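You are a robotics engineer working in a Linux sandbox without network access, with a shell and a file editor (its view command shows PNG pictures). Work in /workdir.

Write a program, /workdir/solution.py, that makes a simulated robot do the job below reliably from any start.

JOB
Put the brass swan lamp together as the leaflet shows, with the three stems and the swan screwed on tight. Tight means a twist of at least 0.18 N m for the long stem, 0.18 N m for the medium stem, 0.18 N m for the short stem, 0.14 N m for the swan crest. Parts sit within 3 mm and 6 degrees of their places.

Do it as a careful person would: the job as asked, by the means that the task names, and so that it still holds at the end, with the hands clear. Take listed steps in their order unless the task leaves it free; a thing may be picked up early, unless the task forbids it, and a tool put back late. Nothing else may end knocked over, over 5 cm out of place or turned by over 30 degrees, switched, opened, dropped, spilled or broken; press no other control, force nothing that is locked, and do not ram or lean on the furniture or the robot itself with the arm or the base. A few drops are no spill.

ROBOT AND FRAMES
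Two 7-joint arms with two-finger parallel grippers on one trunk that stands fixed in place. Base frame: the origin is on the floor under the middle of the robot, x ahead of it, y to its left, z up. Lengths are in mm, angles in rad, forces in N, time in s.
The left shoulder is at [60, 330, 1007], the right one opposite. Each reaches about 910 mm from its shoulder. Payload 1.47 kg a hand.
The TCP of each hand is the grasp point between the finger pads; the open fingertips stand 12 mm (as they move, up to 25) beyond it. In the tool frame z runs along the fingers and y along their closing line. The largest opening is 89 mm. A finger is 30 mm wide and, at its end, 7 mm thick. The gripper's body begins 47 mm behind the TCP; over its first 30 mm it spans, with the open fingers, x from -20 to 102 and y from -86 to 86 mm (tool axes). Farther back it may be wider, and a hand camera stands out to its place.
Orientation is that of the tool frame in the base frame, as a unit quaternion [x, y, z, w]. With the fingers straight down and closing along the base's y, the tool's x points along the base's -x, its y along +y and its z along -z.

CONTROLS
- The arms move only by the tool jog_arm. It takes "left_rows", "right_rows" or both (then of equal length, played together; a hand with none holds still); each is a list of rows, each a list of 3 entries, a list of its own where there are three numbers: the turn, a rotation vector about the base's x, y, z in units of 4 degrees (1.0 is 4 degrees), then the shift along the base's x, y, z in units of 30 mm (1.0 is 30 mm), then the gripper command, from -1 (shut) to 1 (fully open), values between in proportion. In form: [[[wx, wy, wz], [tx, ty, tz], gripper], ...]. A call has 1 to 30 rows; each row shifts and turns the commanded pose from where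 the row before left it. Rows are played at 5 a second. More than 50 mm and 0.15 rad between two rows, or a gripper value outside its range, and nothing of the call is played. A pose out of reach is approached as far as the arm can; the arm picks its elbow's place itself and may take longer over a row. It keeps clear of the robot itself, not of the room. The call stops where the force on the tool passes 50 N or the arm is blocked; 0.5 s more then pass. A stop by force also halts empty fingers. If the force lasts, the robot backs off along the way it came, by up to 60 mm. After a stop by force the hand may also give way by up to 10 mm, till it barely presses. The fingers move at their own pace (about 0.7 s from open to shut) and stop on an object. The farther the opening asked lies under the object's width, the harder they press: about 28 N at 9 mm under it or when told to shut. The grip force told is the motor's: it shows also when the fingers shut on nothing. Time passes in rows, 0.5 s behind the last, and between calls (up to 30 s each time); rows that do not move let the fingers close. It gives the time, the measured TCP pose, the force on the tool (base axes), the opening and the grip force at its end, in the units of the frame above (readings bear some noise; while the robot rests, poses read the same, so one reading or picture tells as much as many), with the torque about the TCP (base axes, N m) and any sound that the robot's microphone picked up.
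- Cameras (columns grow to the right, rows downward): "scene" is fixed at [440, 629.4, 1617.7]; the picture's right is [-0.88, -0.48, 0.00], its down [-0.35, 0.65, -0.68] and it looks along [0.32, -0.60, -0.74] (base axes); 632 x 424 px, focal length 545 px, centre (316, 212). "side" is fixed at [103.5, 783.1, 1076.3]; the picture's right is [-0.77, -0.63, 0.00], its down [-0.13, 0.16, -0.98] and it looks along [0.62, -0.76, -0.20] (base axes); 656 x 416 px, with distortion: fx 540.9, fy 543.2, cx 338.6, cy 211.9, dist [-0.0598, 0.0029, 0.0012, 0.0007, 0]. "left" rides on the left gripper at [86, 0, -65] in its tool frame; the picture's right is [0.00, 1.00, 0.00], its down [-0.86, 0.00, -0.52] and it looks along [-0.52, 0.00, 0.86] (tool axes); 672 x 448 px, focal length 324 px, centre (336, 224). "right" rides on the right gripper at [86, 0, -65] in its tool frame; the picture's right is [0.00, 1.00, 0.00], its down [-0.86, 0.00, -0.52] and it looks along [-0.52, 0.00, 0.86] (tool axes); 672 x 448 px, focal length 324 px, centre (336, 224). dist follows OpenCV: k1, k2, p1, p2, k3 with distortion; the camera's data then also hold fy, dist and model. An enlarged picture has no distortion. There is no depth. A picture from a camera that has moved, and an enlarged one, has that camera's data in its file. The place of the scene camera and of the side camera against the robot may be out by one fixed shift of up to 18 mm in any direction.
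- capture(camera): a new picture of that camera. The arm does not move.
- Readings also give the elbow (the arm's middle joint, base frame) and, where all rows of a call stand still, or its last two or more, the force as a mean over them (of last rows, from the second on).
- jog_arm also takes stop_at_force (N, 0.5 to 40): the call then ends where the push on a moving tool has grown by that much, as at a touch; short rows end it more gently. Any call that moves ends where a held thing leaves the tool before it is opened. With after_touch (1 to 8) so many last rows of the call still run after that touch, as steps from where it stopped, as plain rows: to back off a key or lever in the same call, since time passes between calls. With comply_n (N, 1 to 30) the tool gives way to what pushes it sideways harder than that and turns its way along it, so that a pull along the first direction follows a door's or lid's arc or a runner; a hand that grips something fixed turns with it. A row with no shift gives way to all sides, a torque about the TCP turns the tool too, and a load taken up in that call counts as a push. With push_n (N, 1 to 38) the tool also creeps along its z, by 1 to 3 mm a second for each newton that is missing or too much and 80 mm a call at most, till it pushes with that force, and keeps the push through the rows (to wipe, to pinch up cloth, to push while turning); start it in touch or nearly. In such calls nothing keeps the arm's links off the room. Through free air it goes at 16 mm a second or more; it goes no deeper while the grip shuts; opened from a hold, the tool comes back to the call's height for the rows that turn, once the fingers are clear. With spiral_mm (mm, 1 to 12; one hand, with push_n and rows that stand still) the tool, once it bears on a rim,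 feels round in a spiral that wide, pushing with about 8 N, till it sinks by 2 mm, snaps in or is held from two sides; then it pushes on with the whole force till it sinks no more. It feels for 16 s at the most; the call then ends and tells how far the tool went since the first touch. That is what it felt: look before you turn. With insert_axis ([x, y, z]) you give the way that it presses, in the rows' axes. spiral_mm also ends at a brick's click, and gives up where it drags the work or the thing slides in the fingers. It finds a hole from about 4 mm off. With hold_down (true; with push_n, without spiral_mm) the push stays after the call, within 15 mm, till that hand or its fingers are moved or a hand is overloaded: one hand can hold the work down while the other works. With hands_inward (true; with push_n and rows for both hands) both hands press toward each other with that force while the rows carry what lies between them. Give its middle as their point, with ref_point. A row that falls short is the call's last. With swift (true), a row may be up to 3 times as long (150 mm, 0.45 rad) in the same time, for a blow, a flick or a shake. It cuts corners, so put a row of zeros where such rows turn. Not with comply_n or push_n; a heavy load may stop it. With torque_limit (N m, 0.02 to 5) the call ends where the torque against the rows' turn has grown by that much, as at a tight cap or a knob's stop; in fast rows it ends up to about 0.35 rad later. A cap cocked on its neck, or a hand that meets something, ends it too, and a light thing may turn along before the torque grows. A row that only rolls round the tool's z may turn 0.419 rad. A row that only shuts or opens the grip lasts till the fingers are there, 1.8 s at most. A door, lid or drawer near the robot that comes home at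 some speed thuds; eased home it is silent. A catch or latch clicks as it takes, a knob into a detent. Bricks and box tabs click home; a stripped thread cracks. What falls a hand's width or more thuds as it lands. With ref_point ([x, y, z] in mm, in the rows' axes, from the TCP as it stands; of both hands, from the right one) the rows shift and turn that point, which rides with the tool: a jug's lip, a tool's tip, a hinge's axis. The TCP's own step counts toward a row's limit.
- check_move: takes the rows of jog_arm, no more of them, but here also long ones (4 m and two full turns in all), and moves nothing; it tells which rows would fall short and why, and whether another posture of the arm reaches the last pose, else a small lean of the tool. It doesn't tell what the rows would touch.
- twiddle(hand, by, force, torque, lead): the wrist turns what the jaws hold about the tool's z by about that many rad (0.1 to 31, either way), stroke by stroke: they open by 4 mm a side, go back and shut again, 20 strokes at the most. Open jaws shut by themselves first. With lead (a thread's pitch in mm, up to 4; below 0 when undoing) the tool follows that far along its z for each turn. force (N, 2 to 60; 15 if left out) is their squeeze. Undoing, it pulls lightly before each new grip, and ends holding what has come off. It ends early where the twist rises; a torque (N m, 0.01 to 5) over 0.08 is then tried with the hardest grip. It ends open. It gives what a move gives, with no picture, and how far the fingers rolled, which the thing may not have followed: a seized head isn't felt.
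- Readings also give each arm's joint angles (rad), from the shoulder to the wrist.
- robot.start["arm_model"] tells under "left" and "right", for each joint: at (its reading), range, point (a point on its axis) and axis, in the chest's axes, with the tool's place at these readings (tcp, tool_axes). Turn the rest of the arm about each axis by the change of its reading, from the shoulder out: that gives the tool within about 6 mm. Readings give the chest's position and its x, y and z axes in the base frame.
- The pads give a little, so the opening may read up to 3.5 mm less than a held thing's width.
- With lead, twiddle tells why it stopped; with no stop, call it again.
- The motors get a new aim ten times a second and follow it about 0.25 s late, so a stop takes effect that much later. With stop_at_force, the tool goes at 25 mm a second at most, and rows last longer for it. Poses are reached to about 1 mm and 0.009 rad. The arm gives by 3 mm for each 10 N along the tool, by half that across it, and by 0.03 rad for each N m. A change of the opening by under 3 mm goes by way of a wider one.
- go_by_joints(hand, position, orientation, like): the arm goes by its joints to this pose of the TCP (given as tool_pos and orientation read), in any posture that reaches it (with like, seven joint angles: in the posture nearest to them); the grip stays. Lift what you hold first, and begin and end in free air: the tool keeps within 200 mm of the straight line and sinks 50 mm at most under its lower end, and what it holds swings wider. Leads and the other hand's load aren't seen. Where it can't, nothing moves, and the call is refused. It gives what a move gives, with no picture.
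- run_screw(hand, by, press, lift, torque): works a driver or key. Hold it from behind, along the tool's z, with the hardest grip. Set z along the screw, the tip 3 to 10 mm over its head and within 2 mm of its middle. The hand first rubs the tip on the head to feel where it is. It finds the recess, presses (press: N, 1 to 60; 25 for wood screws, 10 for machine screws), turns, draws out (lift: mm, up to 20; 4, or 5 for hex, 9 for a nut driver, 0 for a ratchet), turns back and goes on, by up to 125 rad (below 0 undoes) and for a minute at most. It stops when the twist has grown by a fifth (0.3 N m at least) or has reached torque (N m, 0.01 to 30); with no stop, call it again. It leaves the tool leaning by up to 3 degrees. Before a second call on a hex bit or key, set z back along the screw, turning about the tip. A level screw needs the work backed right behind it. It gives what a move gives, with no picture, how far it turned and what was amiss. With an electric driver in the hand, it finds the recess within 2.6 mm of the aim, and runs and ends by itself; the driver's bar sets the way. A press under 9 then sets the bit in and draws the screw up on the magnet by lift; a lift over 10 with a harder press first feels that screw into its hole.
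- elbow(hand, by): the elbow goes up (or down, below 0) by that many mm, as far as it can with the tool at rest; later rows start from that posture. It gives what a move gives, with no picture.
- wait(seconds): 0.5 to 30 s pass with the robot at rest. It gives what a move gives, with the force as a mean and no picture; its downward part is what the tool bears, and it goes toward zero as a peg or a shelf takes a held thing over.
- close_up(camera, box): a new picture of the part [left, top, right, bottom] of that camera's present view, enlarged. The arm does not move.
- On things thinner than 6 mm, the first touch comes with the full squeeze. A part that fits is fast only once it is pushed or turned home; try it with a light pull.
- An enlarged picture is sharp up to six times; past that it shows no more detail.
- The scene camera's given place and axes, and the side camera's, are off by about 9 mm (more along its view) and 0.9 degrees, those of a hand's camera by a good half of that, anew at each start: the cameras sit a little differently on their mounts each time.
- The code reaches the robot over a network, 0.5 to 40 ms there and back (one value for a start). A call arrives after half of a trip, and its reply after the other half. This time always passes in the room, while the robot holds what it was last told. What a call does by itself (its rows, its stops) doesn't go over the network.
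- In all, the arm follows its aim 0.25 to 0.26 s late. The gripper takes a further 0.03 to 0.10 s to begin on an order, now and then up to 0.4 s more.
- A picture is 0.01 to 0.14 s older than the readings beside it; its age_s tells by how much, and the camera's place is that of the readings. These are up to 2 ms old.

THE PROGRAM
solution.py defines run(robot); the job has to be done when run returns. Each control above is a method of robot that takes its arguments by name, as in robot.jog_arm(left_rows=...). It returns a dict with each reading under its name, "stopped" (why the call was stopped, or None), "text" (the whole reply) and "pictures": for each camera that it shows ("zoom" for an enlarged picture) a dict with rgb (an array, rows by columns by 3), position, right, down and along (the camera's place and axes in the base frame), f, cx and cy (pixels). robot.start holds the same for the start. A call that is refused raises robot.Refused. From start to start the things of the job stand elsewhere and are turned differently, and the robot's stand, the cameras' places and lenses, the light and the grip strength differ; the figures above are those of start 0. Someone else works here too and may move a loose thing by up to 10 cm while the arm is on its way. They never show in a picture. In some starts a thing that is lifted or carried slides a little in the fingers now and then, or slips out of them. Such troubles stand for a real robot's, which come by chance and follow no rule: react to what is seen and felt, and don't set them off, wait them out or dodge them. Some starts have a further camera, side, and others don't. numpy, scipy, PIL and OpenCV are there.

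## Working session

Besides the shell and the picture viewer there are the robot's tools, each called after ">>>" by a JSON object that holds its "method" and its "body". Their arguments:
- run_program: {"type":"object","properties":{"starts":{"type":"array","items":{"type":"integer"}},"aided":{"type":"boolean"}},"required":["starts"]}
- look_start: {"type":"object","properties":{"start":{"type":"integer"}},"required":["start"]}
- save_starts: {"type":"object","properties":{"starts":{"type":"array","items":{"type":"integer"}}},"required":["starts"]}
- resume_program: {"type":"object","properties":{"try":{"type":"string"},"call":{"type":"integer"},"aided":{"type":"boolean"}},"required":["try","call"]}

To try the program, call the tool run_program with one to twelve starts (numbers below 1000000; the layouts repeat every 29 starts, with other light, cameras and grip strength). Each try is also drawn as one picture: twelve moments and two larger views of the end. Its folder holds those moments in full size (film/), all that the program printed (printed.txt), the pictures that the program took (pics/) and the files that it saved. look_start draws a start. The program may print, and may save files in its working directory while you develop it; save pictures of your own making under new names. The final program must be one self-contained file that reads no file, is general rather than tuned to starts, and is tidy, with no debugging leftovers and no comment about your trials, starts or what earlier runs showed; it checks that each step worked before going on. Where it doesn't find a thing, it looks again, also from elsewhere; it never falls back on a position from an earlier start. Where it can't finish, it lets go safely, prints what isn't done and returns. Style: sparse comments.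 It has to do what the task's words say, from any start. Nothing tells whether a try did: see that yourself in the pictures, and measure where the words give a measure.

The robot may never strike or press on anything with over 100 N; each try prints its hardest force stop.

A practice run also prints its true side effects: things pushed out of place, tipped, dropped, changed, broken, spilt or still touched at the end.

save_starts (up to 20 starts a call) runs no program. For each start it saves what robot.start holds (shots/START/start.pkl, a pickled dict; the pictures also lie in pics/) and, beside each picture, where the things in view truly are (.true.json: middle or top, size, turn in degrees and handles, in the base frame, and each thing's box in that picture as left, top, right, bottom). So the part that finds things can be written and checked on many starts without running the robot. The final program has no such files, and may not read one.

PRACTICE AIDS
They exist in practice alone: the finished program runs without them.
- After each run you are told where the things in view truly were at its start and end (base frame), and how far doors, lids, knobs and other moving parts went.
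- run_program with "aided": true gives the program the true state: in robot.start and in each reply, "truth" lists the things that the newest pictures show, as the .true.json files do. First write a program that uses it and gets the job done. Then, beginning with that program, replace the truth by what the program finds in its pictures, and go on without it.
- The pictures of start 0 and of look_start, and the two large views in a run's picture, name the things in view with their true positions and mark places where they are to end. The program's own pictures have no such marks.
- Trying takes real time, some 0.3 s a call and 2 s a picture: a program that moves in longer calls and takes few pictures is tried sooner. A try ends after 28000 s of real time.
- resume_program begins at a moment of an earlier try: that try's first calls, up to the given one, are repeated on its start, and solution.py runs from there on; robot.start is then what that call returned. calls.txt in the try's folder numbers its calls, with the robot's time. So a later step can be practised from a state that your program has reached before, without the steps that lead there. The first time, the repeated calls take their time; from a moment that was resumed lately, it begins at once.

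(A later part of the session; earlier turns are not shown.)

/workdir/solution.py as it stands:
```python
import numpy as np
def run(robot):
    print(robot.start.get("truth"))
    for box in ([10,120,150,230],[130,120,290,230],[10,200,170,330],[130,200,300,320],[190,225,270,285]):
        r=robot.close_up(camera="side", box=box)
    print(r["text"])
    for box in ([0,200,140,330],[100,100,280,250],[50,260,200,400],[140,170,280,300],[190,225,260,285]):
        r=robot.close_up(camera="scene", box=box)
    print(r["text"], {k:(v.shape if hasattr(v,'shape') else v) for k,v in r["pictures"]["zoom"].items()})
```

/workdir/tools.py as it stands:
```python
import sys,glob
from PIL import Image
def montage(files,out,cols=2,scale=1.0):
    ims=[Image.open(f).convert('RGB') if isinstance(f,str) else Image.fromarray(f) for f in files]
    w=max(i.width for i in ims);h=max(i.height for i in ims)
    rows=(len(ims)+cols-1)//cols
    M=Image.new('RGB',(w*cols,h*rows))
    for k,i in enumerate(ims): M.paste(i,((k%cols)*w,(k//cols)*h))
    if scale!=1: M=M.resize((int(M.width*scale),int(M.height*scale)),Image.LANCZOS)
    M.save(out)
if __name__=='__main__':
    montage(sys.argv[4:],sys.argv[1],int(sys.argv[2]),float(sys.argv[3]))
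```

View /workdir/tmp/a.png

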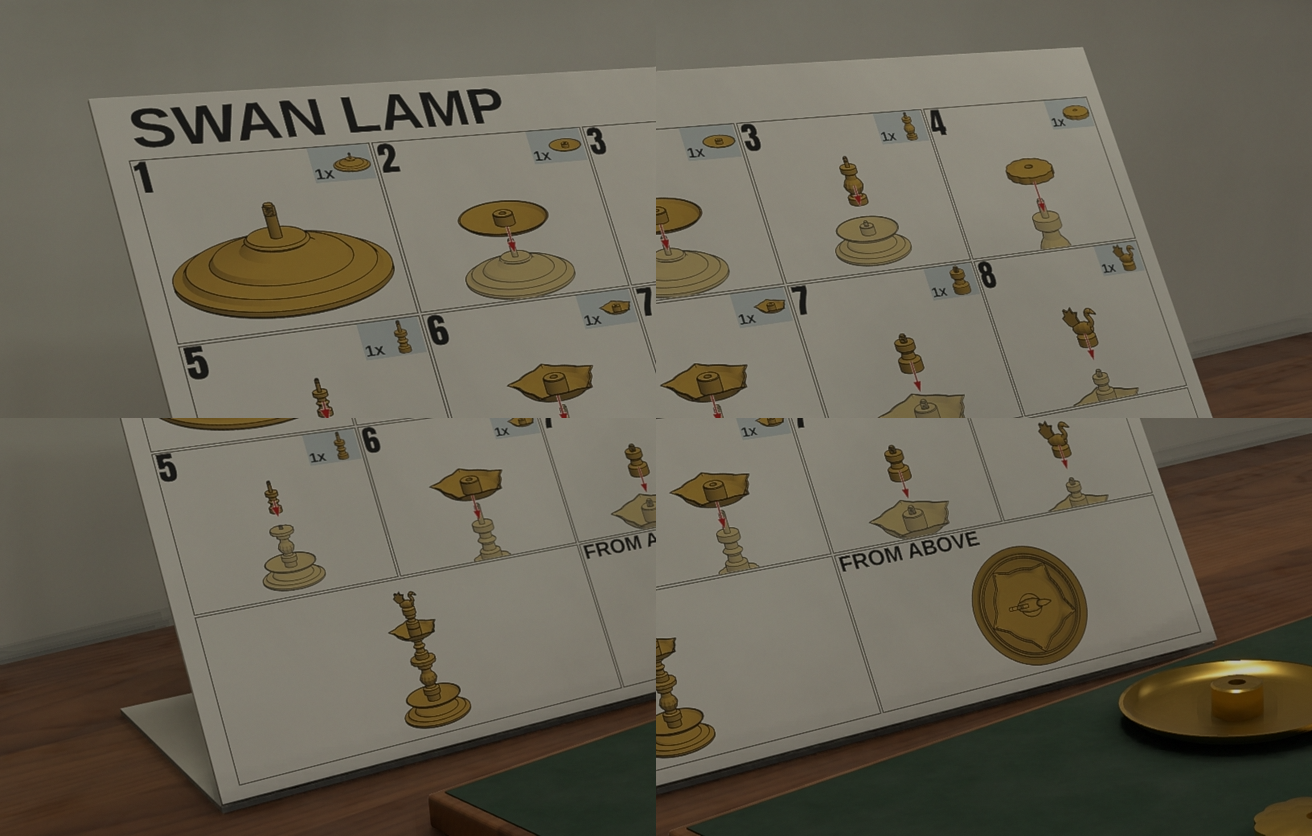

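View /workdir/tmp/b.png

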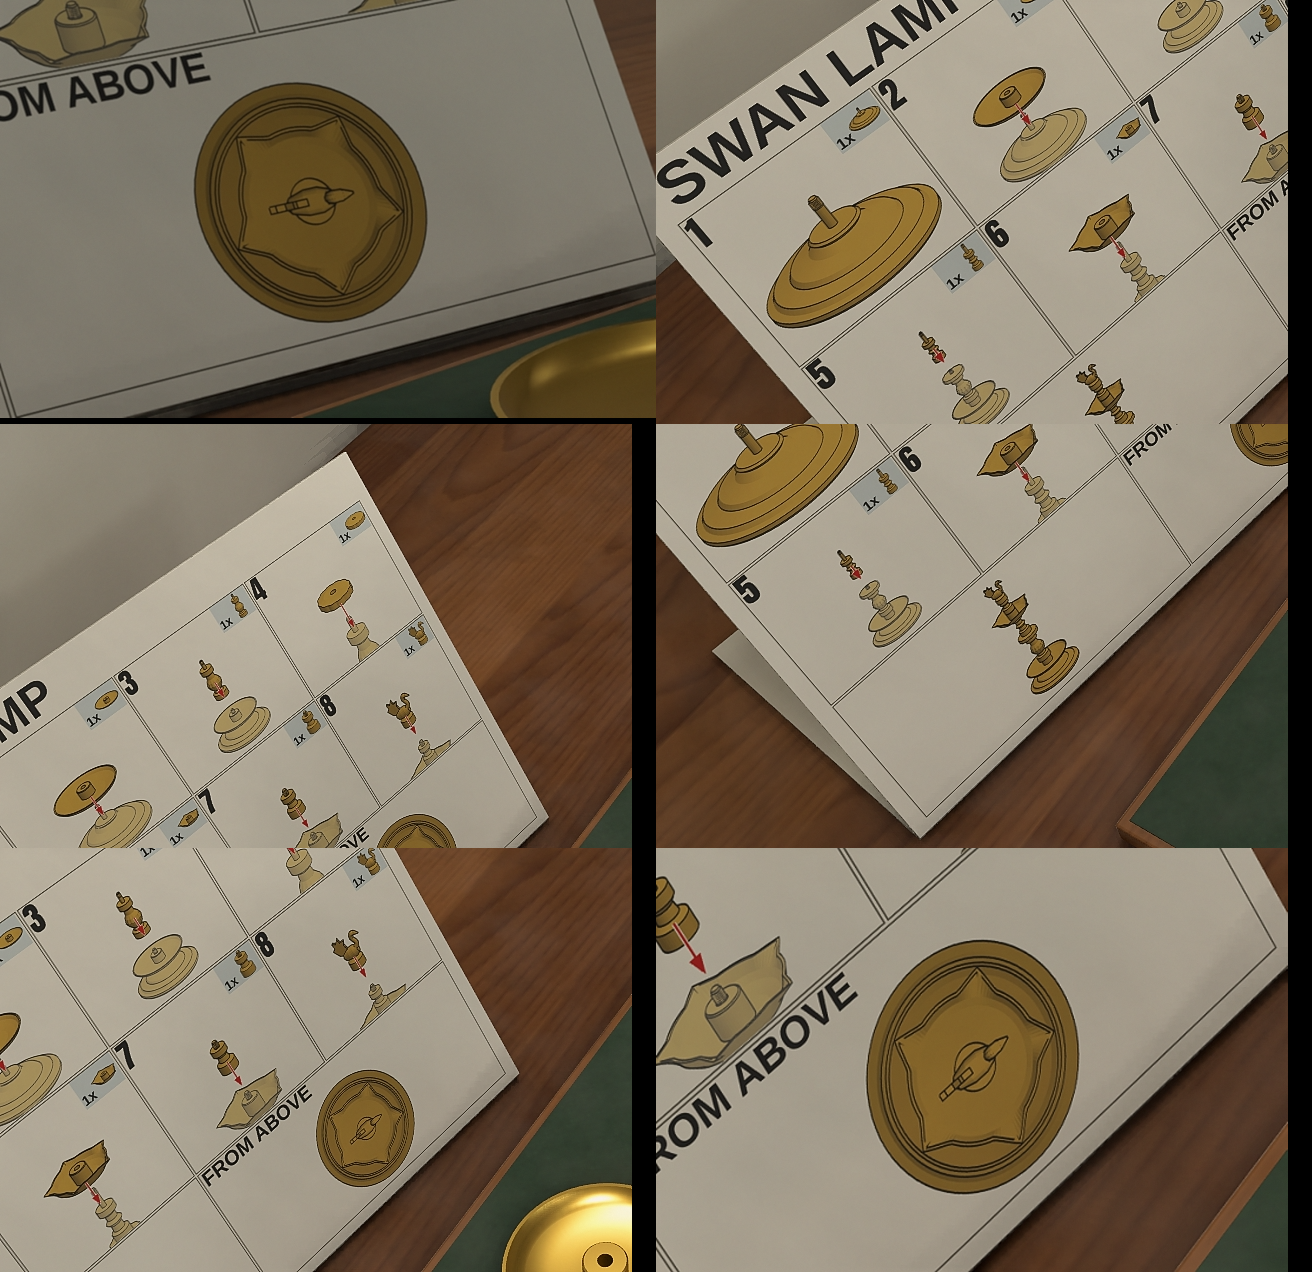

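```bash
cd /workdir && python3 - <<'EOF'
import json,glob,os,pickle
import numpy as np
for s in range(32):
    T={}
    for f in glob.glob(f'shots/{s}/pics/*.true.json'):
        for t in json.load(open(f))['things']: T[t['name']]=t
    d=pickle.load(open(f'shots/{s}/start.pkl','rb'))
    b=T['green felt board']; a=np.radians(b['yaw']+90); R=np.array([[np.cos(a),np.sin(a)],[-np.sin(a),np.cos(a)]])
    print(s,b['centre'],b['yaw'],len(d['pictures']),d['chest position'][2],' '.join(f"{n.split()[0][:4]}{(R@(np.array(t['centre'][:2])-b['centre'][:2])).round().astype(int).tolist()}{'!T%d'%t['tilt'] if t['tilt'] else ''}" for n,t in sorted(T.items()) if n!='green felt board'))
from tools import montage
montage([f'shots/{s}/pics/000_scene.png' for s in range(1,13)],'tmp/a.png',3,0.85)
montage([f'shots/14/pics/000_{c}.png' for c in ('scene','side','left','right')],'tmp/b.png',2,1)
EOF
```

```text
0 [685.0, -29.0, 753.0] -90.0 4 1007.2 drip[65, 180] five[59, -190] lamp[-126, -39] long[-57, 133] lotu[-70, 270] medi[22, 73] shor[98, -274] swan[-135, -264]
1 [528.0, 94.0, 753.0] -91.0 4 1007.1 drip[67, 180] five[58, -190] lamp[-127, 36] long[6, -98] lotu[-68, 271] medi[-59, -93] shor[6, -412] swan[127, -318]
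2 [569.0, -188.0, 753.0] -91.0 4 1006.9 drip[64, 180] five[61, -190] lamp[-119, -16] long[-92, 111] lotu[-72, 269] medi[153, -268] shor[-133, -179] swan[68, -85]
3 [581.0, -71.0, 753.0] -90.0 4 1007.0 drip[63, 181] five[61, -189] lamp[83, 12] long[2, 276] lotu[-72, 270] medi[-24, -294] shor[-81, -21] swan[40, -389]
4 [562.0, 20.0, 753.0] -91.0 4 1007.0 drip[66, 180] five[59, -190] lamp[93, 8] long[104, 273] lotu[-70, 271] medi[-114, 80] shor[-133, -337] swan[-147, -264]
5 [631.0, 72.0, 753.0] -92.0 4 1007.0 drip[66, 180] five[60, -190] lamp[0, 2] long[-124, 192] lotu[-69, 270] medi[-31, -184] shor[-35, -123] swan[-136, -167]
6 [590.0, -184.0, 753.0] -91.0 4 1006.7 drip[66, 179] five[59, -190] lamp[59, -39] long[-84, 201] lotu[-70, 270] medi[-148, 139] shor[-99, 46] swan[-97, -68]
7 [624.0, 1.0, 753.0] -87.0 4 1007.1 drip[66, 180] five[59, -190] lamp[81, 13] long[-127, 100] lotu[-70, 270] medi[-65, 64] shor[-77, -367] swan[-21, -272]
8 [674.0, 74.0, 753.0] -92.0 4 1006.9 drip[67, 179] five[59, -190] lamp[-129, 28] long[150, -1] lotu[-67, 271] medi[-109, -161] shor[-61, -107] swan[77, -321]
9 [612.0, -48.0, 753.0] -91.0 4 1006.9 drip[66, 179] five[59, -191] lamp[89, 13] long[-53, -43] lotu[-69, 270] medi[-101, 19] shor[-49, -313] swan[-109, -198]
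10 [619.0, -41.0, 753.0] -88.0 4 1006.8 drip[64, 180] five[60, -190] lamp[-125, -67] long[-130, 70] lotu[-71, 270] medi[-25, -399] shor[122, -317] swan[-108, -230]
11 [614.0, 128.0, 753.0] -88.0 4 1006.9 drip[65, 180] five[59, -190] lamp[-96, 88] long[-97, 332] lotu[-70, 270] medi[141, -163] shor[86, -395] swan[-91, -72]
12 [568.0, -35.0, 753.0] -92.0 4 1007.1 drip[65, 180] five[61, -190] lamp[68, 37] long[-115, -56] lotu[-69, 270] medi[156, -70] shor[-54, 15] swan[-113, -298]
13 [521.0, 79.0, 753.0] -90.0 4 1006.9 drip[65, 180] five[60, -190] lamp[50, 0] long[14, -104] lotu[-69, 270] medi[-150, -104] shor[-24, -349] swan[-158, -286]
14 [537.0, 123.0, 753.0] -89.0 4 1007.2 drip[66, 180] five[59, -190] lamp[-46, -9] long[139, 58] lotu[-68, 270] medi[120, -69] shor[-205, -206]!T95 swan[-213, -261]!T110
15 [694.0, -64.0, 753.0] -89.0 4 1007.3 drip[67, 180] five[59, -190] lamp[-97, 54] long[23, 299] lotu[-67, 270] medi[-123, -210] shor[24, -373] swan[7, -90]
16 [561.0, 27.0, 753.0] -91.0 4 1006.9 drip[66, 179] five[59, -190] lamp[-117, 84] long[-158, -111] lotu[-70, 270] medi[-32, -278] shor[-8, -410] swan[-159, -254]
17 [625.0, -165.0, 753.0] -90.0 4 1007.0 drip[66, 180] five[58, -190] lamp[-114, 14] long[-134, 239] lotu[-68, 271] medi[-124, -284] shor[82, 3] swan[43, -408]
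18 [623.0, 10.0, 753.0] -92.0 4 1007.1 drip[64, 180] five[61, -190] lamp[-24, -12] long[-154, -143] lotu[-71, 269] medi[149, -204] shor[98, -339] swan[159, 7]
19 [674.0, 55.0, 753.0] -93.0 4 1007.0 drip[66, 181] five[60, -189] lamp[-24, 29] long[-108, 207] lotu[-69, 271] medi[-104, -168] shor[81, -364] swan[-156, -101]
20 [541.0, 51.0, 753.0] -89.0 4 1007.0 drip[65, 180] five[60, -190] lamp[50, 0] long[-104, 59] lotu[-69, 270] medi[132, -321] shor[-89, -223] swan[-124, -322]Traceback (most recent call last):
  File "<stdin>", line 8, in <module>
KeyError: 'green felt board'
```

View /workdir/tmp/a.png

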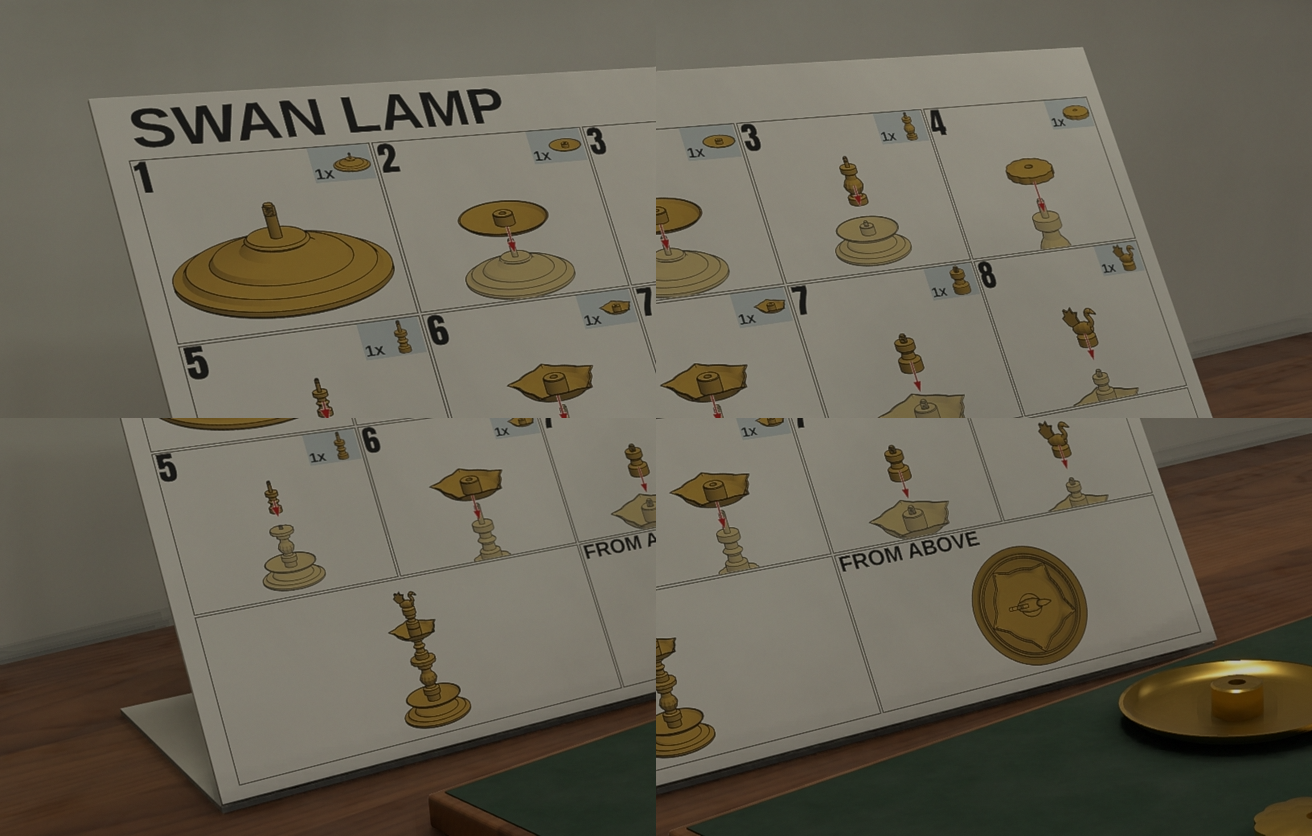

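View /workdir/tmp/b.png

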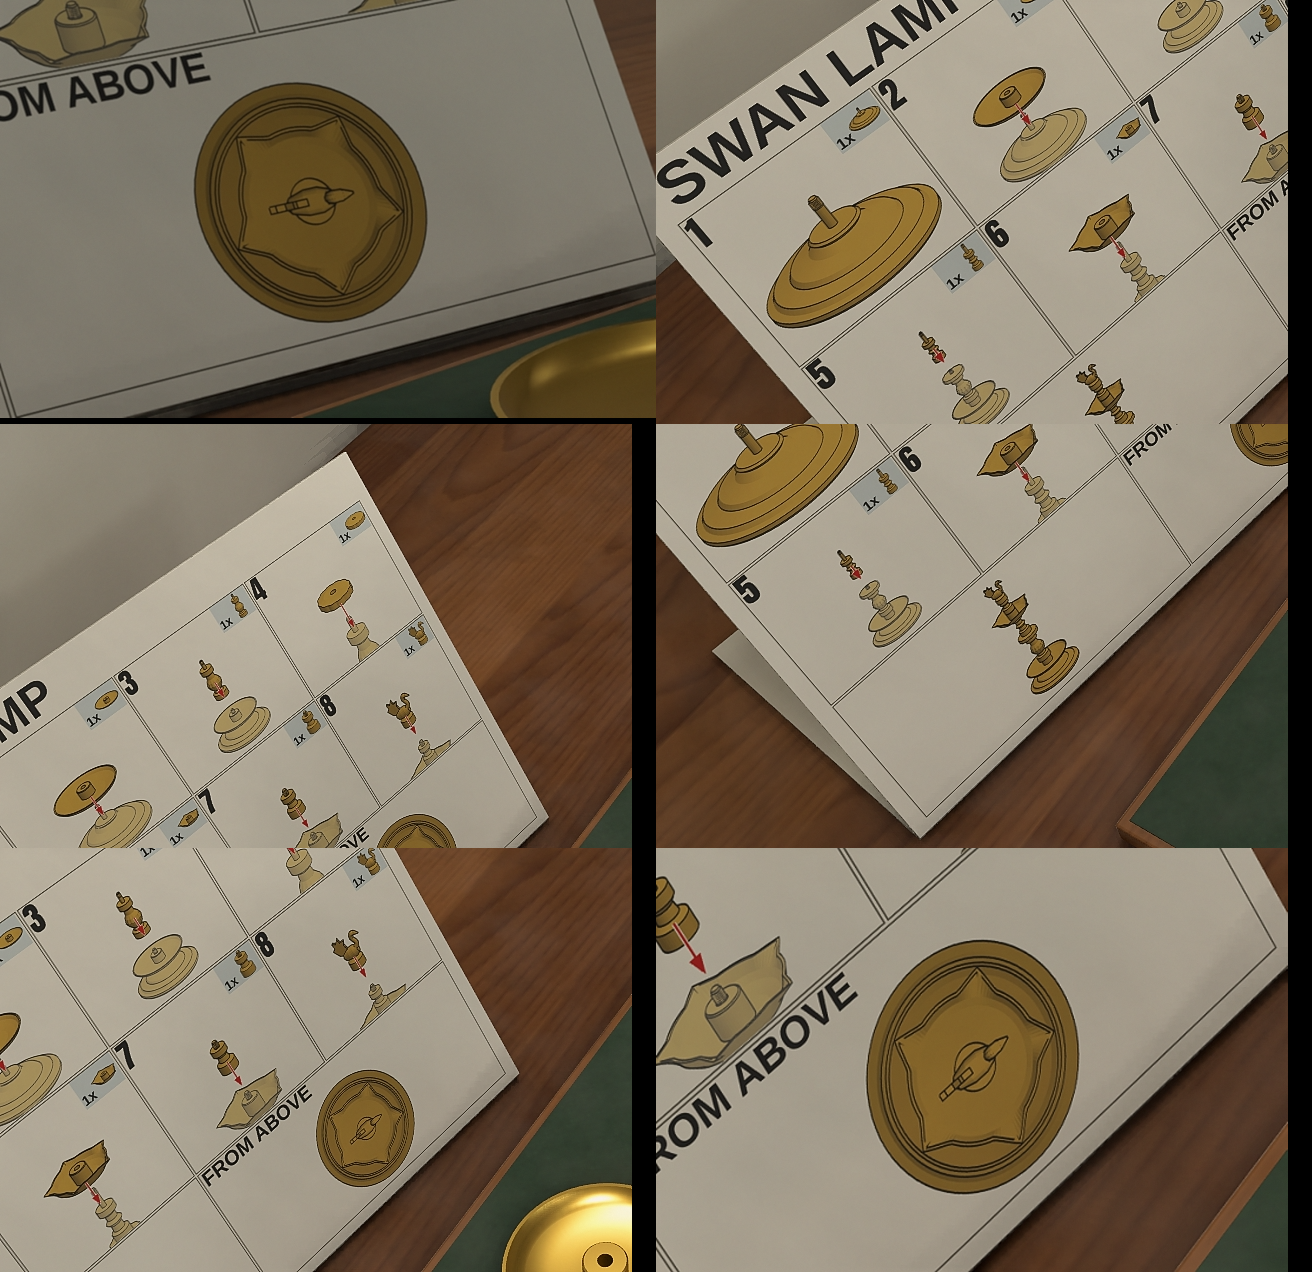

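```bash
cd /workdir && python3 - <<'EOF'
import json,glob,os,pickle
import numpy as np
for s in range(20,32):
    T={}
    for f in glob.glob(f'shots/{s}/pics/*.true.json'):
        for t in json.load(open(f))['things']: T[t['name']]=t
    d=pickle.load(open(f'shots/{s}/start.pkl','rb'))
    b=T.get('green felt board',{'centre':[0,0,0],'yaw':-90}); a=np.radians(b['yaw']+90); R=np.array([[np.cos(a),np.sin(a)],[-np.sin(a),np.cos(a)]])
    print(s,b['centre'],b['yaw'],len(d['pictures']),d['chest position'][2],' '.join(f"{n.split()[0][:4]}{(R@(np.array(t['centre'][:2])-b['centre'][:2])).round().astype(int).tolist()}{'!T%d'%t['tilt'] if t['tilt'] else ''}" for n,t in sorted(T.items()) if n!='green felt board'))
from tools import montage
montage([f'shots/{s}/pics/000_scene.png' for s in (1,2,3,4,5,8,13,17,21,24,27,29)],'tmp/c.png',3,0.85)
montage([f'shots/14/pics/000_{c}.png' for c in ('scene','side','left','right')],'tmp/d.png',2,1)
EOF
```

```text
20 [541.0, 51.0, 753.0] -89.0 4 1007.0 drip[65, 180] five[60, -190] lamp[50, 0] long[-104, 59] lotu[-69, 270] medi[132, -321] shor[-89, -223] swan[-124, -322]
21 [0, 0, 0] -90 4 1006.9 drip[721, 358] five[718, -12] lamp[540, 98] long[697, 254] lotu[586, 447] medi[803, 222] shor[594, -49] swan[717, -165]
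22 [663.0, -81.0, 753.0] -91.0 4 1007.0 drip[64, 180] five[61, -190] lamp[21, 10] long[157, 208] lotu[-73, 269] medi[-141, 83] shor[-67, -121] swan[-98, -351]
23 [621.0, -4.0, 753.0] -91.0 4 1006.9 drip[67, 180] five[58, -190] lamp[36, -36] long[-112, 144] lotu[-68, 271] medi[159, -13] shor[-126, -104] swan[101, -352]
24 [614.0, 30.0, 753.0] -89.0 4 1006.9 drip[65, 180] five[59, -190] lamp[12, 34] long[-145, 74] lotu[-69, 270] medi[-1, -307] shor[-121, -21] swan[160, -61]
25 [574.0, -54.0, 753.0] -92.0 4 1006.9 drip[64, 180] five[61, -189] lamp[42, -35] long[-102, -8] lotu[-71, 270] medi[-97, -215] shor[-38, -254] swan[130, -292]
26 [667.0, 39.0, 753.0] -89.0 4 1007.0 drip[66, 179] five[58, -191] lamp[-82, -35] long[-129, 289] lotu[-68, 270] medi[-154, 115] shor[-24, -247] swan[-3, -363]
27 [594.0, 87.0, 753.0] -91.0 4 1007.1 drip[63, 180] five[61, -190] lamp[-99, -80] long[3, 298] lotu[-73, 269] medi[148, -77] shor[40, 37] swan[-146, -320]
28 [617.0, 67.0, 753.0] -89.0 4 1007.1 drip[65, 180] five[59, -190] lamp[28, -18] long[-44, 214] lotu[-69, 270] medi[-33, 132] shor[-107, -73] swan[-153, -218]
29 [685.0, -29.0, 753.0] -90.0 4 1006.9 drip[65, 180] five[59, -190] lamp[-126, -39] long[-57, 133] lotu[-70, 270] medi[22, 73] shor[98, -274] swan[-135, -265]
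30 [528.0, 94.0, 753.0] -91.0 4 1007.0 drip[67, 180] five[58, -190] lamp[-127, 36] long[6, -98] lotu[-68, 271] medi[-59, -93] shor[6, -412] swan[127, -318]
31 [569.0, -188.0, 753.0] -91.0 4 1006.9 drip[64, 180] five[61, -190] lamp[-119, -16] long[-92, 111] lotu[-72, 269] medi[153, -268] shor[-133, -179] swan[68, -85]
```

View /workdir/tmp/c.png

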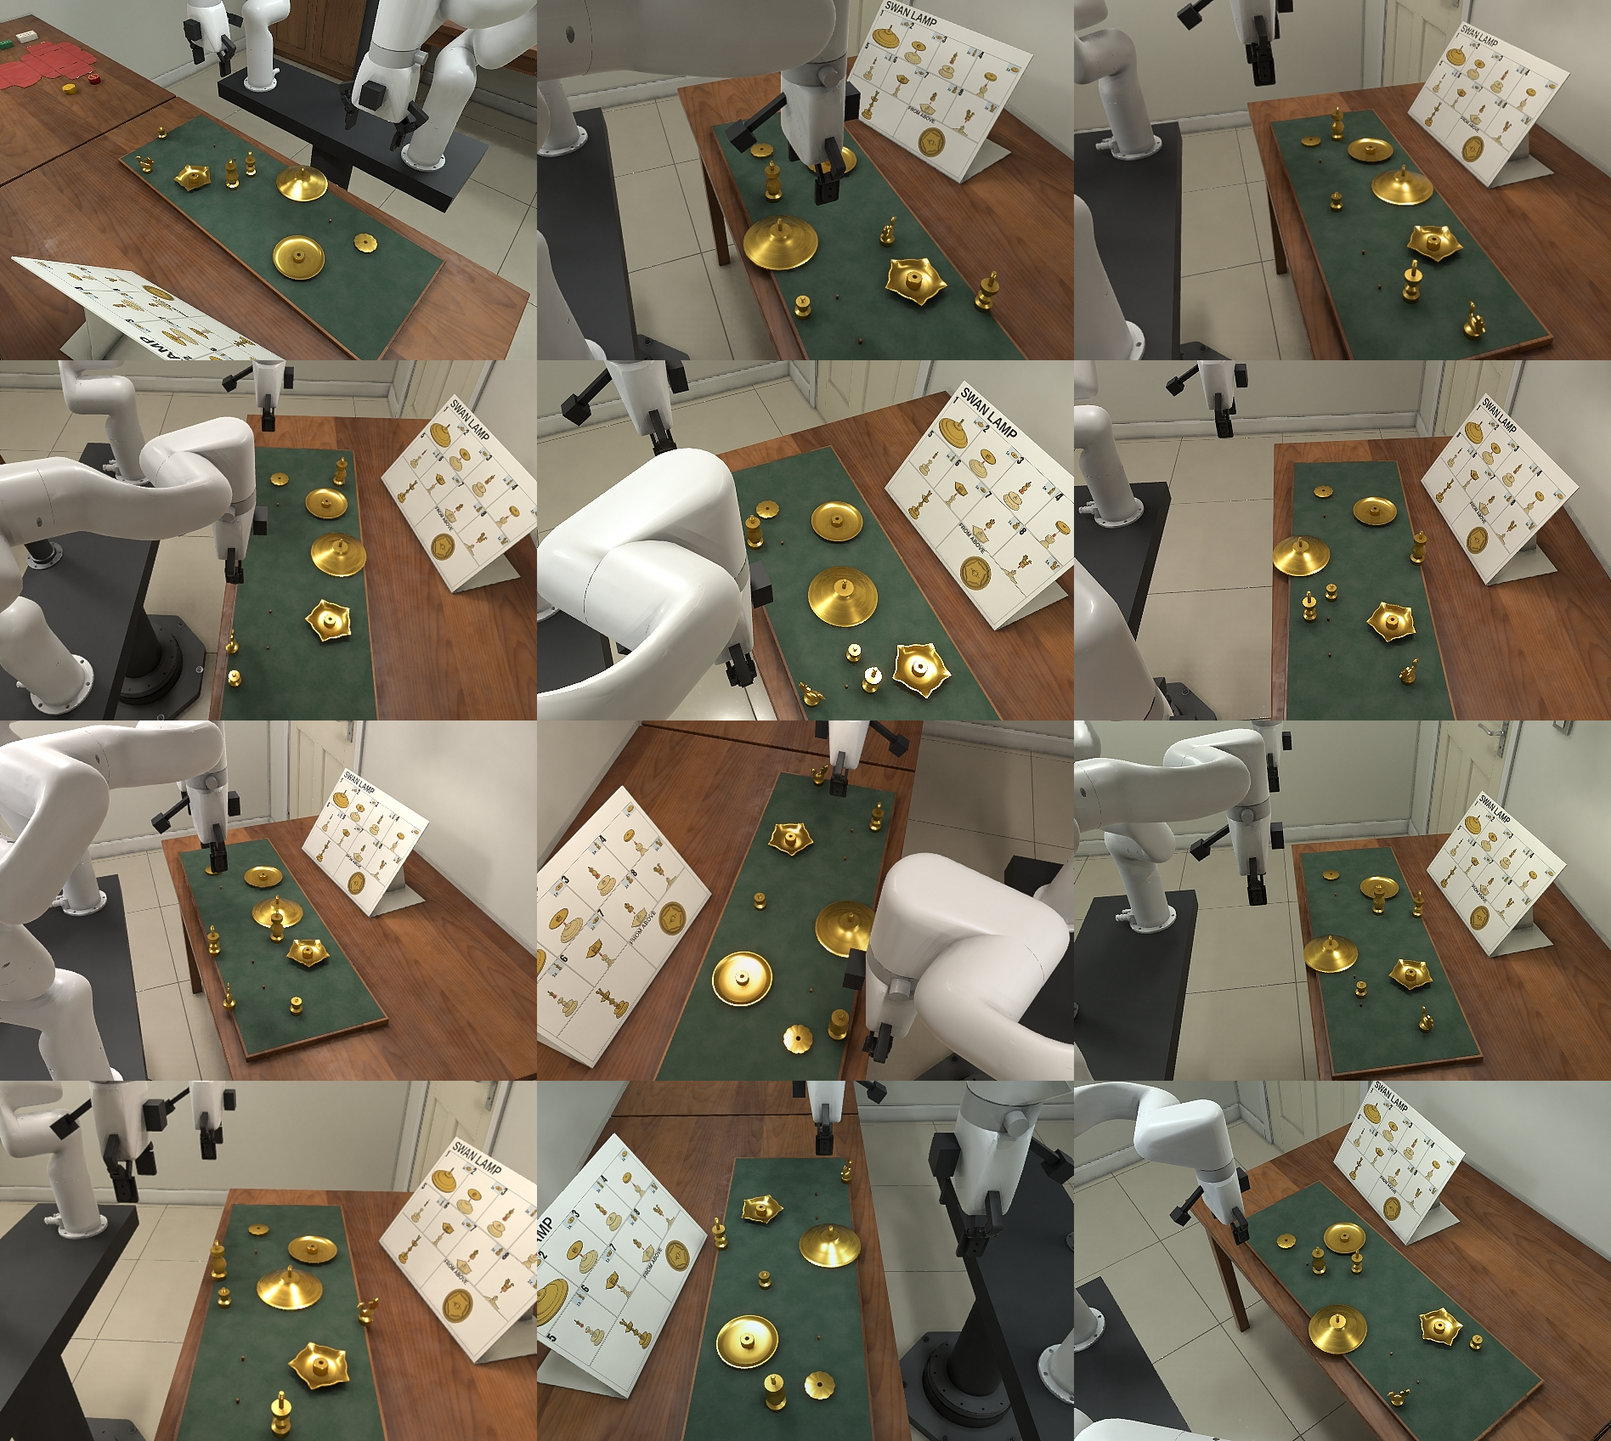

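View /workdir/tmp/d.png

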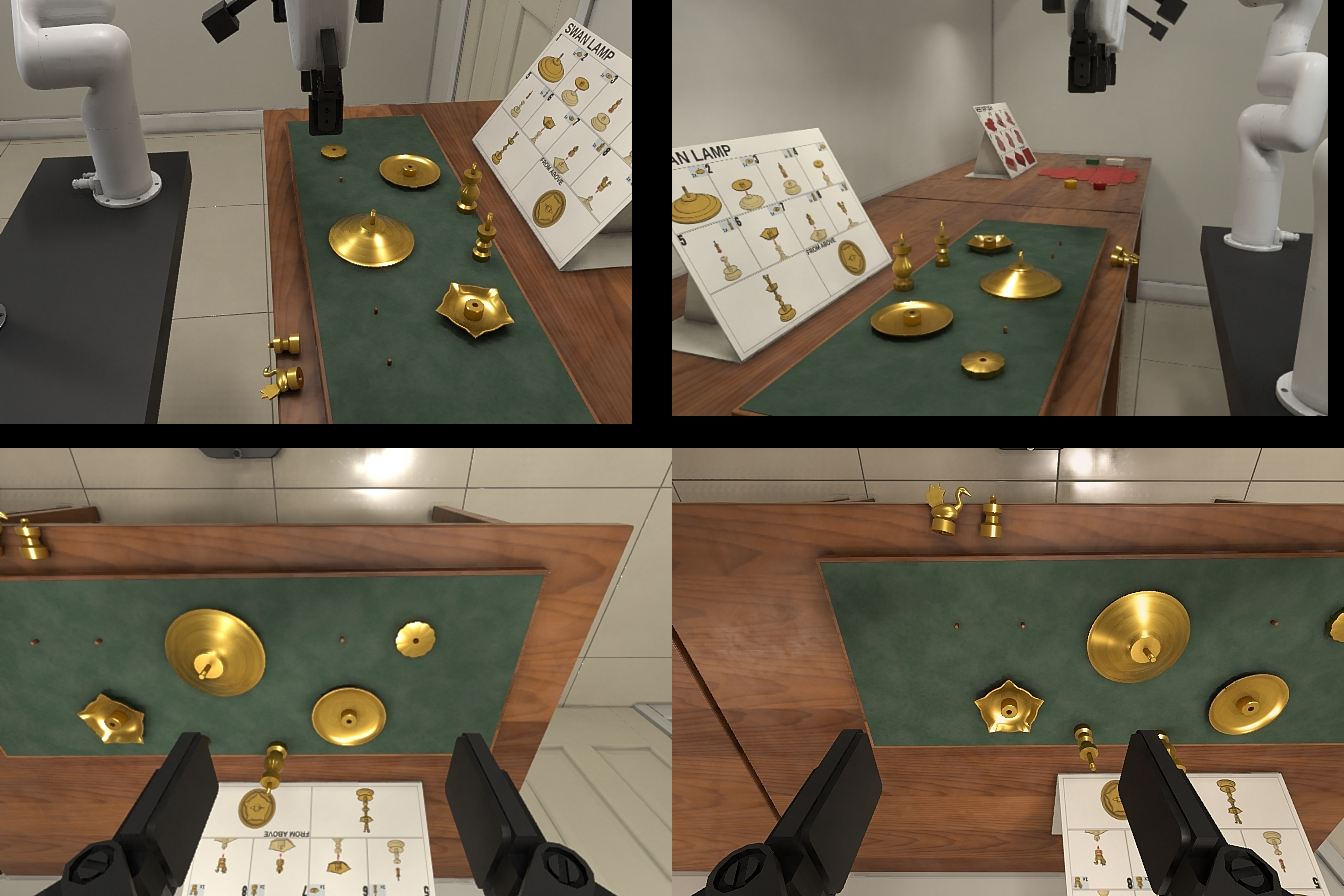

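```bash
cd /workdir && cat > base.py <<'EOF'
import numpy as np, pickle
from scipy.spatial.transform import Rotation as Rot
DOWN=Rot.from_quat([0,1,0,0])
class R:
    def __init__(s,robot):
        s.robot=robot; s.r=robot.start; s.g={'left':1.0,'right':1.0}; s.n=0
    def pos(s,h): return np.array(s.r[h+'_tool_pos'])
    def rot(s,h): return Rot.from_quat(s.r[h+'_orientation'])
    def call(s,name,**k):
        r=getattr(s.robot,name)(**k); s.n+=1
        if 'left_tool_pos' in r: s.r=r
        return r
    def rows(s,h,p,R=None,step=45,ang=0.14,g=None):
        d=np.array(p,float)-s.pos(h); w=np.zeros(3) if R is None else (R*s.rot(h).inv()).as_rotvec()
        n=int(max(1,np.ceil(np.linalg.norm(d)/step),np.ceil(np.linalg.norm(w)/ang)))
        if g is not None: s.g[h]=g
        return [[list(np.degrees(w)/4/n),list(d/30/n),s.g[h]]]*n
    def go(s,h,p,R=None,step=45,ang=0.14,g=None,**k):
        rows=s.rows(h,p,R,step,ang,g)
        for i in range(0,len(rows),30):
            r=s.call('jog_arm',**{h+'_rows':rows[i:i+30]},**k)
            if r['stopped']: print('STOP',r['stopped']); break
        return r
    def grip(s,h,g):
        s.g[h]=g
        return s.call('jog_arm',**{h+'_rows':[[[0,0,0],[0,0,0],g]]})
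    def show(s,h,tag=''):
        r=s.r; print(s.n,tag,'t',r['time'],r[h+'_tool_pos'],(s.rot(h)*DOWN.inv()).as_rotvec(degrees=True).round(2),'F',r[h+'_wrist_force'],'M',r[h+'_moment'],'o',r[h+'_opening'],r[h+'_finger_force'],r['stopped'])
def proj(c,P):
    d=np.array(P,float)-c['position']; z=d@c['along']
    return np.array([c['cx']+c['f']*(d@c['right'])/z,c['cy']+c['f']*(d@c['down'])/z]),z
def handcam(s,h):
    M=s.rot(h).as_matrix(); c=s.robot.start['pictures'][h]
    return dict(position=s.pos(h)+M@[86.5,0,-65],right=M@[0,1,0],down=M@[-0.8565,0,-0.5162],along=M@[-0.5162,0,0.8565],f=c['f'],cx=c['cx'],cy=c['cy'])
def zoom(s,cam,c,P,half):
    (u,v),z=proj(c,P); hh=half*c['f']/z; hw=hh*1.5
    return s.call('close_up',camera=cam,box=[int(u-hw),int(v-hh),int(u+hw),int(v+hh)])
EOF
cat base.py > solution.py; cat >> solution.py <<'EOF'
def run(robot):
    s=R(robot); T={t['name']:t for t in robot.start['truth']}
    c=robot.start['pictures']['side']
    for n,t in T.items():
        if 'board' in n: continue
        r=zoom(s,'side',c,t['centre'],55)
    print(r.keys(), r['text'])
    r=s.go('left',[425,182,1000]); print(r['text']); print(r.keys(), r['pictures'].keys())
    for i in range(3):
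        s.call('jog_arm',left_rows=[[[0,0,0],[0,0,0],1]]); s.show('left')
    for i in range(3):
        s.call('jog_arm',left_rows=[[[0,0,0],[0.01,0,0],1]]); s.show('left')
    for i in range(3):
        s.call('jog_arm',left_rows=[[[0,0,0],[-0.01,0,0],1]]); s.show('left')
    for i in range(4):
        s.go('left',[500,250,1000],DOWN); s.show('left')
    for h,names in (('left',['lotus collar','long stem','drip dish','medium stem']),('right',['lamp foot','swan crest','five-spout oil bowl','short stem'])):
        for n in names:
            P=np.array(T[n]['centre']); 
            Rm=Rot.from_euler('y',-45,degrees=True)*DOWN
            M=Rm.as_matrix(); al=M@[-0.5162,0,0.8565]
            cam=P+[-260,0,0]; cam[2]=830
            p=cam-M@[86.5,0,-65]
            s.go(h,[p[0],p[1],960],Rm); s.go(h,p,Rm); s.show(h,n)
            zoom(s,h,handcam(s,h),P,max(T[n]['size'][2]*0.6,T[n]['size'][0]*0.4))
            s.go(h,[p[0],p[1],960],Rm)
        s.go(h,[400,300 if h=='left' else -300,1050],DOWN)
EOF
```

```text
(no output)
```

>>> {"method": "run_program", "body": {"starts": [0], "aided": true}}

```text
start 0: the program ran to its end; ended at 48 s after 56 calls; force stops 0; side effects: none; picture: runs/004_start0/film.png
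truly, at the start (base frame, mm): lamp foot middle [559.0, -68.0, 789.0], turned 38.0 degrees; drip dish middle [750.0, 151.0, 767.0], turned -90.0 degrees; lotus collar middle [615.0, 241.0, 764.0], turned -90.0 degrees; five-spout oil bowl middle [744.0, -219.0, 769.0], turned -90.0 degrees; long stem middle [628.0, 104.0, 806.0], turned 76.0 degrees; medium stem middle [707.0, 44.0, 801.0], turned 103.0 degrees; short stem middle [783.0, -303.0, 779.0], turned -90.0 degrees; swan crest middle [550.0, -293.0, 785.0], turned 155.0 degrees; green felt board middle [685.0, -29.0, 753.0], turned -90.0 degrees
truly, at the end (base frame, mm): lamp foot middle [559.0, -68.0, 789.0], turned 38.0 degrees; drip dish middle [750.0, 151.0, 767.0], turned -90.0 degrees; lotus collar middle [615.0, 241.0, 764.0], turned -90.0 degrees; five-spout oil bowl middle [744.0, -219.0, 769.0], turned -90.0 degrees; long stem middle [628.0, 104.0, 806.0], turned 76.0 degrees; medium stem middle [707.0, 44.0, 801.0], turned 103.0 degrees; short stem middle [783.0, -303.0, 779.0], turned -90.0 degrees; swan crest middle [550.0, -293.0, 785.0], turned 155.0 degrees
rce', 'right_joint angles', 'right_elbow', "left joints allow a turn about the tool's z of", 'chest position', 'chest axes', 'truth', 'pictures']) dict_keys([])
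10  t 1.7 [424.1, 182.2, 999.8] [0. 0. 0.] F [0.4, -0.5, -0.2] M [-0.01, -0.04, -0.03] o 88.8 0.0 None
11  t 2.4 [424.2, 182.2, 999.9] [0. 0. 0.] F [0.7, 0.2, -0.2] M [-0.01, -0.02, 0.02] o 88.8 0.0 None
12  t 3.1 [424.2, 182.2, 999.9] [0. 0. 0.] F [0.8, 0.2, -0.2] M [-0.01, -0.02, 0.02] o 88.8 0.0 None
13  t 3.8 [424.2, 182.2, 999.9] [0. 0. 0.] F [0.7, 0.1, 0.3] M [-0.01, 0.03, -0.03] o 88.8 0.1 None
14  t 4.5 [424.9, 182.8, 1000.0] [0.   0.   0.11] F [0.7, -0.8, -0.1] M [-0.02, 0.04, 0.01] o 88.8 0.1 None
15  t 5.2 [425.7, 181.7, 999.9] [0. 0. 0.] F [-0.5, -1.0, 0.5] M [0.0, -0.04, 0.01] o 88.8 0.1 None
16  t 6.0 [425.8, 181.8, 999.9] [0.   0.   0.11] F [0.7, -0.3, 0.1] M [0.0, 0.0, -0.04] o 88.8 0.0 None
17  t 6.7 [425.8, 181.8, 999.9] [0. 0. 0.] F [-0.6, 0.7, 0.2] M [0.04, -0.01, -0.03] o 88.8 0.1 None
18  t 7.4 [424.2, 182.1, 999.9] [0. 0. 0.] F [0.1, 0.6, 0.1] M [0.03, 0.0, -0.04] o 88.8 0.1 None
19  t 8.5 [498.6, 249.5, 1000.4] [-0.11  0.11  0.  ] F [0.5, -0.2, 0.2] M [-0.01, 0.03, 0.01] o 88.8 0.1 None
20  t 9.2 [500.8, 249.5, 999.0] [0. 0. 0.] F [0.2, -0.1, -0.9] M [0.01, 0.04, 0.0] o 88.8 0.1 None
21  t 9.9 [500.3, 250.6, 999.9] [0.   0.   0.11] F [0.4, -0.8, 0.5] M [0.03, 0.03, -0.02] o 88.8 0.0 None
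22  t 10.6 [500.5, 250.5, 1000.2] [0.   0.   0.11] F [-0.1, 0.1, -0.1] M [-0.04, -0.04, -0.02] o 88.8 0.1 None
24 lotus collar t 13.5 [463.2, 239.9, 845.2] [  0.12 -45.03   0.35] F [-0.2, -0.7, -0.2] M [0.05, 0.0, 0.02] o 88.8 0.1 None
28 long stem t 18.1 [475.4, 103.0, 847.3] [  0.   -45.03   0.24] F [0.7, -0.8, 0.1] M [0.01, 0.01, -0.01] o 88.8 0.0 None
32 drip dish t 22.5 [595.5, 148.2, 847.4] [ -0.12 -45.13  -0.24] F [-0.3, -0.5, -0.9] M [0.02, 0.01, 0.01] o 88.8 0.1 None
36 medium stem t 25.9 [553.2, 44.1, 845.3] [  0.   -44.92  -0.12] F [0.0, -0.2, 0.1] M [0.02, -0.03, 0.0] o 88.8 0.1 None
41 lamp foot t 31.8 [407.3, -67.0, 843.7] [  0.12 -45.03  -0.12] F [-0.5, 0.2, -0.3] M [-0.02, 0.01, 0.0] o 88.9 0.0 None
45 swan crest t 35.8 [393.4, -293.3, 844.2] [ -0.24 -45.39  -0.12] F [0.3, -0.9, 0.1] M [-0.03, 0.0, 0.0] o 88.9 0.0 None
49 five-spout oil bowl t 40.1 [591.6, -219.8, 844.6] [  0.   -44.92  -0.12] F [-0.1, -1.2, -0.2] M [0.03, -0.01, -0.02] o 88.9 0.0 None
53 short stem t 43.9 [629.7, -302.5, 844.1] [  0.12 -45.18  -0.12] F [-0.7, 0.6, -0.1] M [-0.02, 0.03, 0.03] o 88.9 0.1 None
```

```bash
cd /workdir && head -c 2500 runs/004_start0/printed.txt; ls runs/004_start0/pics | grep png | tr '\n' ' '; python3 tools.py tmp/a.png 2 1 $(ls runs/004_start0/pics/*zoom.png | tail -8)
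```

```text
dict_keys(['stopped', 'text', '8.02 times; it has an f, cx and cy of its own', 'truth', 'pictures']) 8.02 times; it has an f, cx and cy of its own
time: 1.0
left_tool_pos: [424.4, 182.4, 999.9]
left_orientation: [-0.001, 1.0, 0.0, 0.0]
left_wrist_force: [-0.4, 0.7, 0.0]
left_moment: [-0.01, 0.0, 0.0]
left_opening: 88.8
left_finger_force: 0.1
left_joint angles: [0.674, -0.286, -0.26, 2.231, -0.079, 1.19, -2.688]
left_elbow: [41.6, 361.6, 1301.9]
right_tool_pos: [431.7, -166.6, 1037.3]
right_orientation: [0.0, 1.0, 0.0, 0.0]
right_wrist_force: [-0.8, 0.2, -0.2]
right_moment: [0.01, -0.02, 0.02]
right_opening: 88.9
right_finger_force: 0.2
right_joint angles: [1.442, -0.414, -0.866, 2.086, -0.319, 1.344, -2.449]
right_elbow: [88.1, -420.9, 1289.9]
left joints allow a turn about the tool's z of: [0.349, -5.934]
chest position: [-0.1, 0.1, 1007.2]
chest axes: [[1.0, 0.0, 0.0], [0.0, 1.0, 0.0], [0.0, 0.0, 1.0]]
dict_keys(['stopped', 'text', 'time', 'left_tool_pos', 'left_orientation', 'left_wrist_force', 'left_moment', 'left_opening', 'left_finger_force', 'left_joint angles', 'left_elbow', 'right_tool_pos', 'right_orientation', 'right_wrist_force', 'right_moment', 'right_opening', 'right_finger_force', 'right_joint angles', 'right_elbow', "left joints allow a turn about the tool's z of", 'chest position', 'chest axes', 'truth', 'pictures']) dict_keys([])
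10  t 1.7 [424.1, 182.2, 999.8] [0. 0. 0.] F [0.4, -0.5, -0.2] M [-0.01, -0.04, -0.03] o 88.8 0.0 None
11  t 2.4 [424.2, 182.2, 999.9] [0. 0. 0.] F [0.7, 0.2, -0.2] M [-0.01, -0.02, 0.02] o 88.8 0.0 None
12  t 3.1 [424.2, 182.2, 999.9] [0. 0. 0.] F [0.8, 0.2, -0.2] M [-0.01, -0.02, 0.02] o 88.8 0.0 None
13  t 3.8 [424.2, 182.2, 999.9] [0. 0. 0.] F [0.7, 0.1, 0.3] M [-0.01, 0.03, -0.03] o 88.8 0.1 None
14  t 4.5 [424.9, 182.8, 1000.0] [0.   0.   0.11] F [0.7, -0.8, -0.1] M [-0.02, 0.04, 0.01] o 88.8 0.1 None
15  t 5.2 [425.7, 181.7, 999.9] [0. 0. 0.] F [-0.5, -1.0, 0.5] M [0.0, -0.04, 0.01] o 88.8 0.1 None
16  t 6.0 [425.8, 181.8, 999.9] [0.   0.   0.11] F [0.7, -0.3, 0.1] M [0.0, 0.0, -0.04] o 88.8 0.0 None
17  t 6.7 [425.8, 181.8, 999.9] [0. 0. 0.] F [-0.6, 0.7, 0.2] M [0.04, -0.01, -0.03] o 88.8 0.1 None
18  t 7.4 [424.2, 182.1, 999.9] [0. 0. 0.] F [0.1, 0.6, 0.1] M [0.03, 0.0, -0.04] o 88.8 0.1 None
19  t 8.5 [498.6, 249.5, 1000.4] [-0.11  0.11  0.  ] F [0.5, -0.2, 0.2] M [-0.01, 0.03, 0.01] o 88.8 0.1 None
20  t 9.2 [500.8, 249.5, 999.0] [0. 0. 0.] F [0.2, -0.1, -0.9] M [0.01, 0.04, 0.0] o 88.8 0.1 None
21  t000_left.png 000_right.png 000_scene.png 000_side.png 001_zoom.png 002_zoom.png 003_zoom.png 004_zoom.png 005_zoom.png 006_zoom.png 007_zoom.png 008_zoom.png 027_zoom.png 032_zoom.png 037_zoom.png 041_zoom.png 047_zoom.png 052_zoom.png 057_zoom.png 061_zoom.png 
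```

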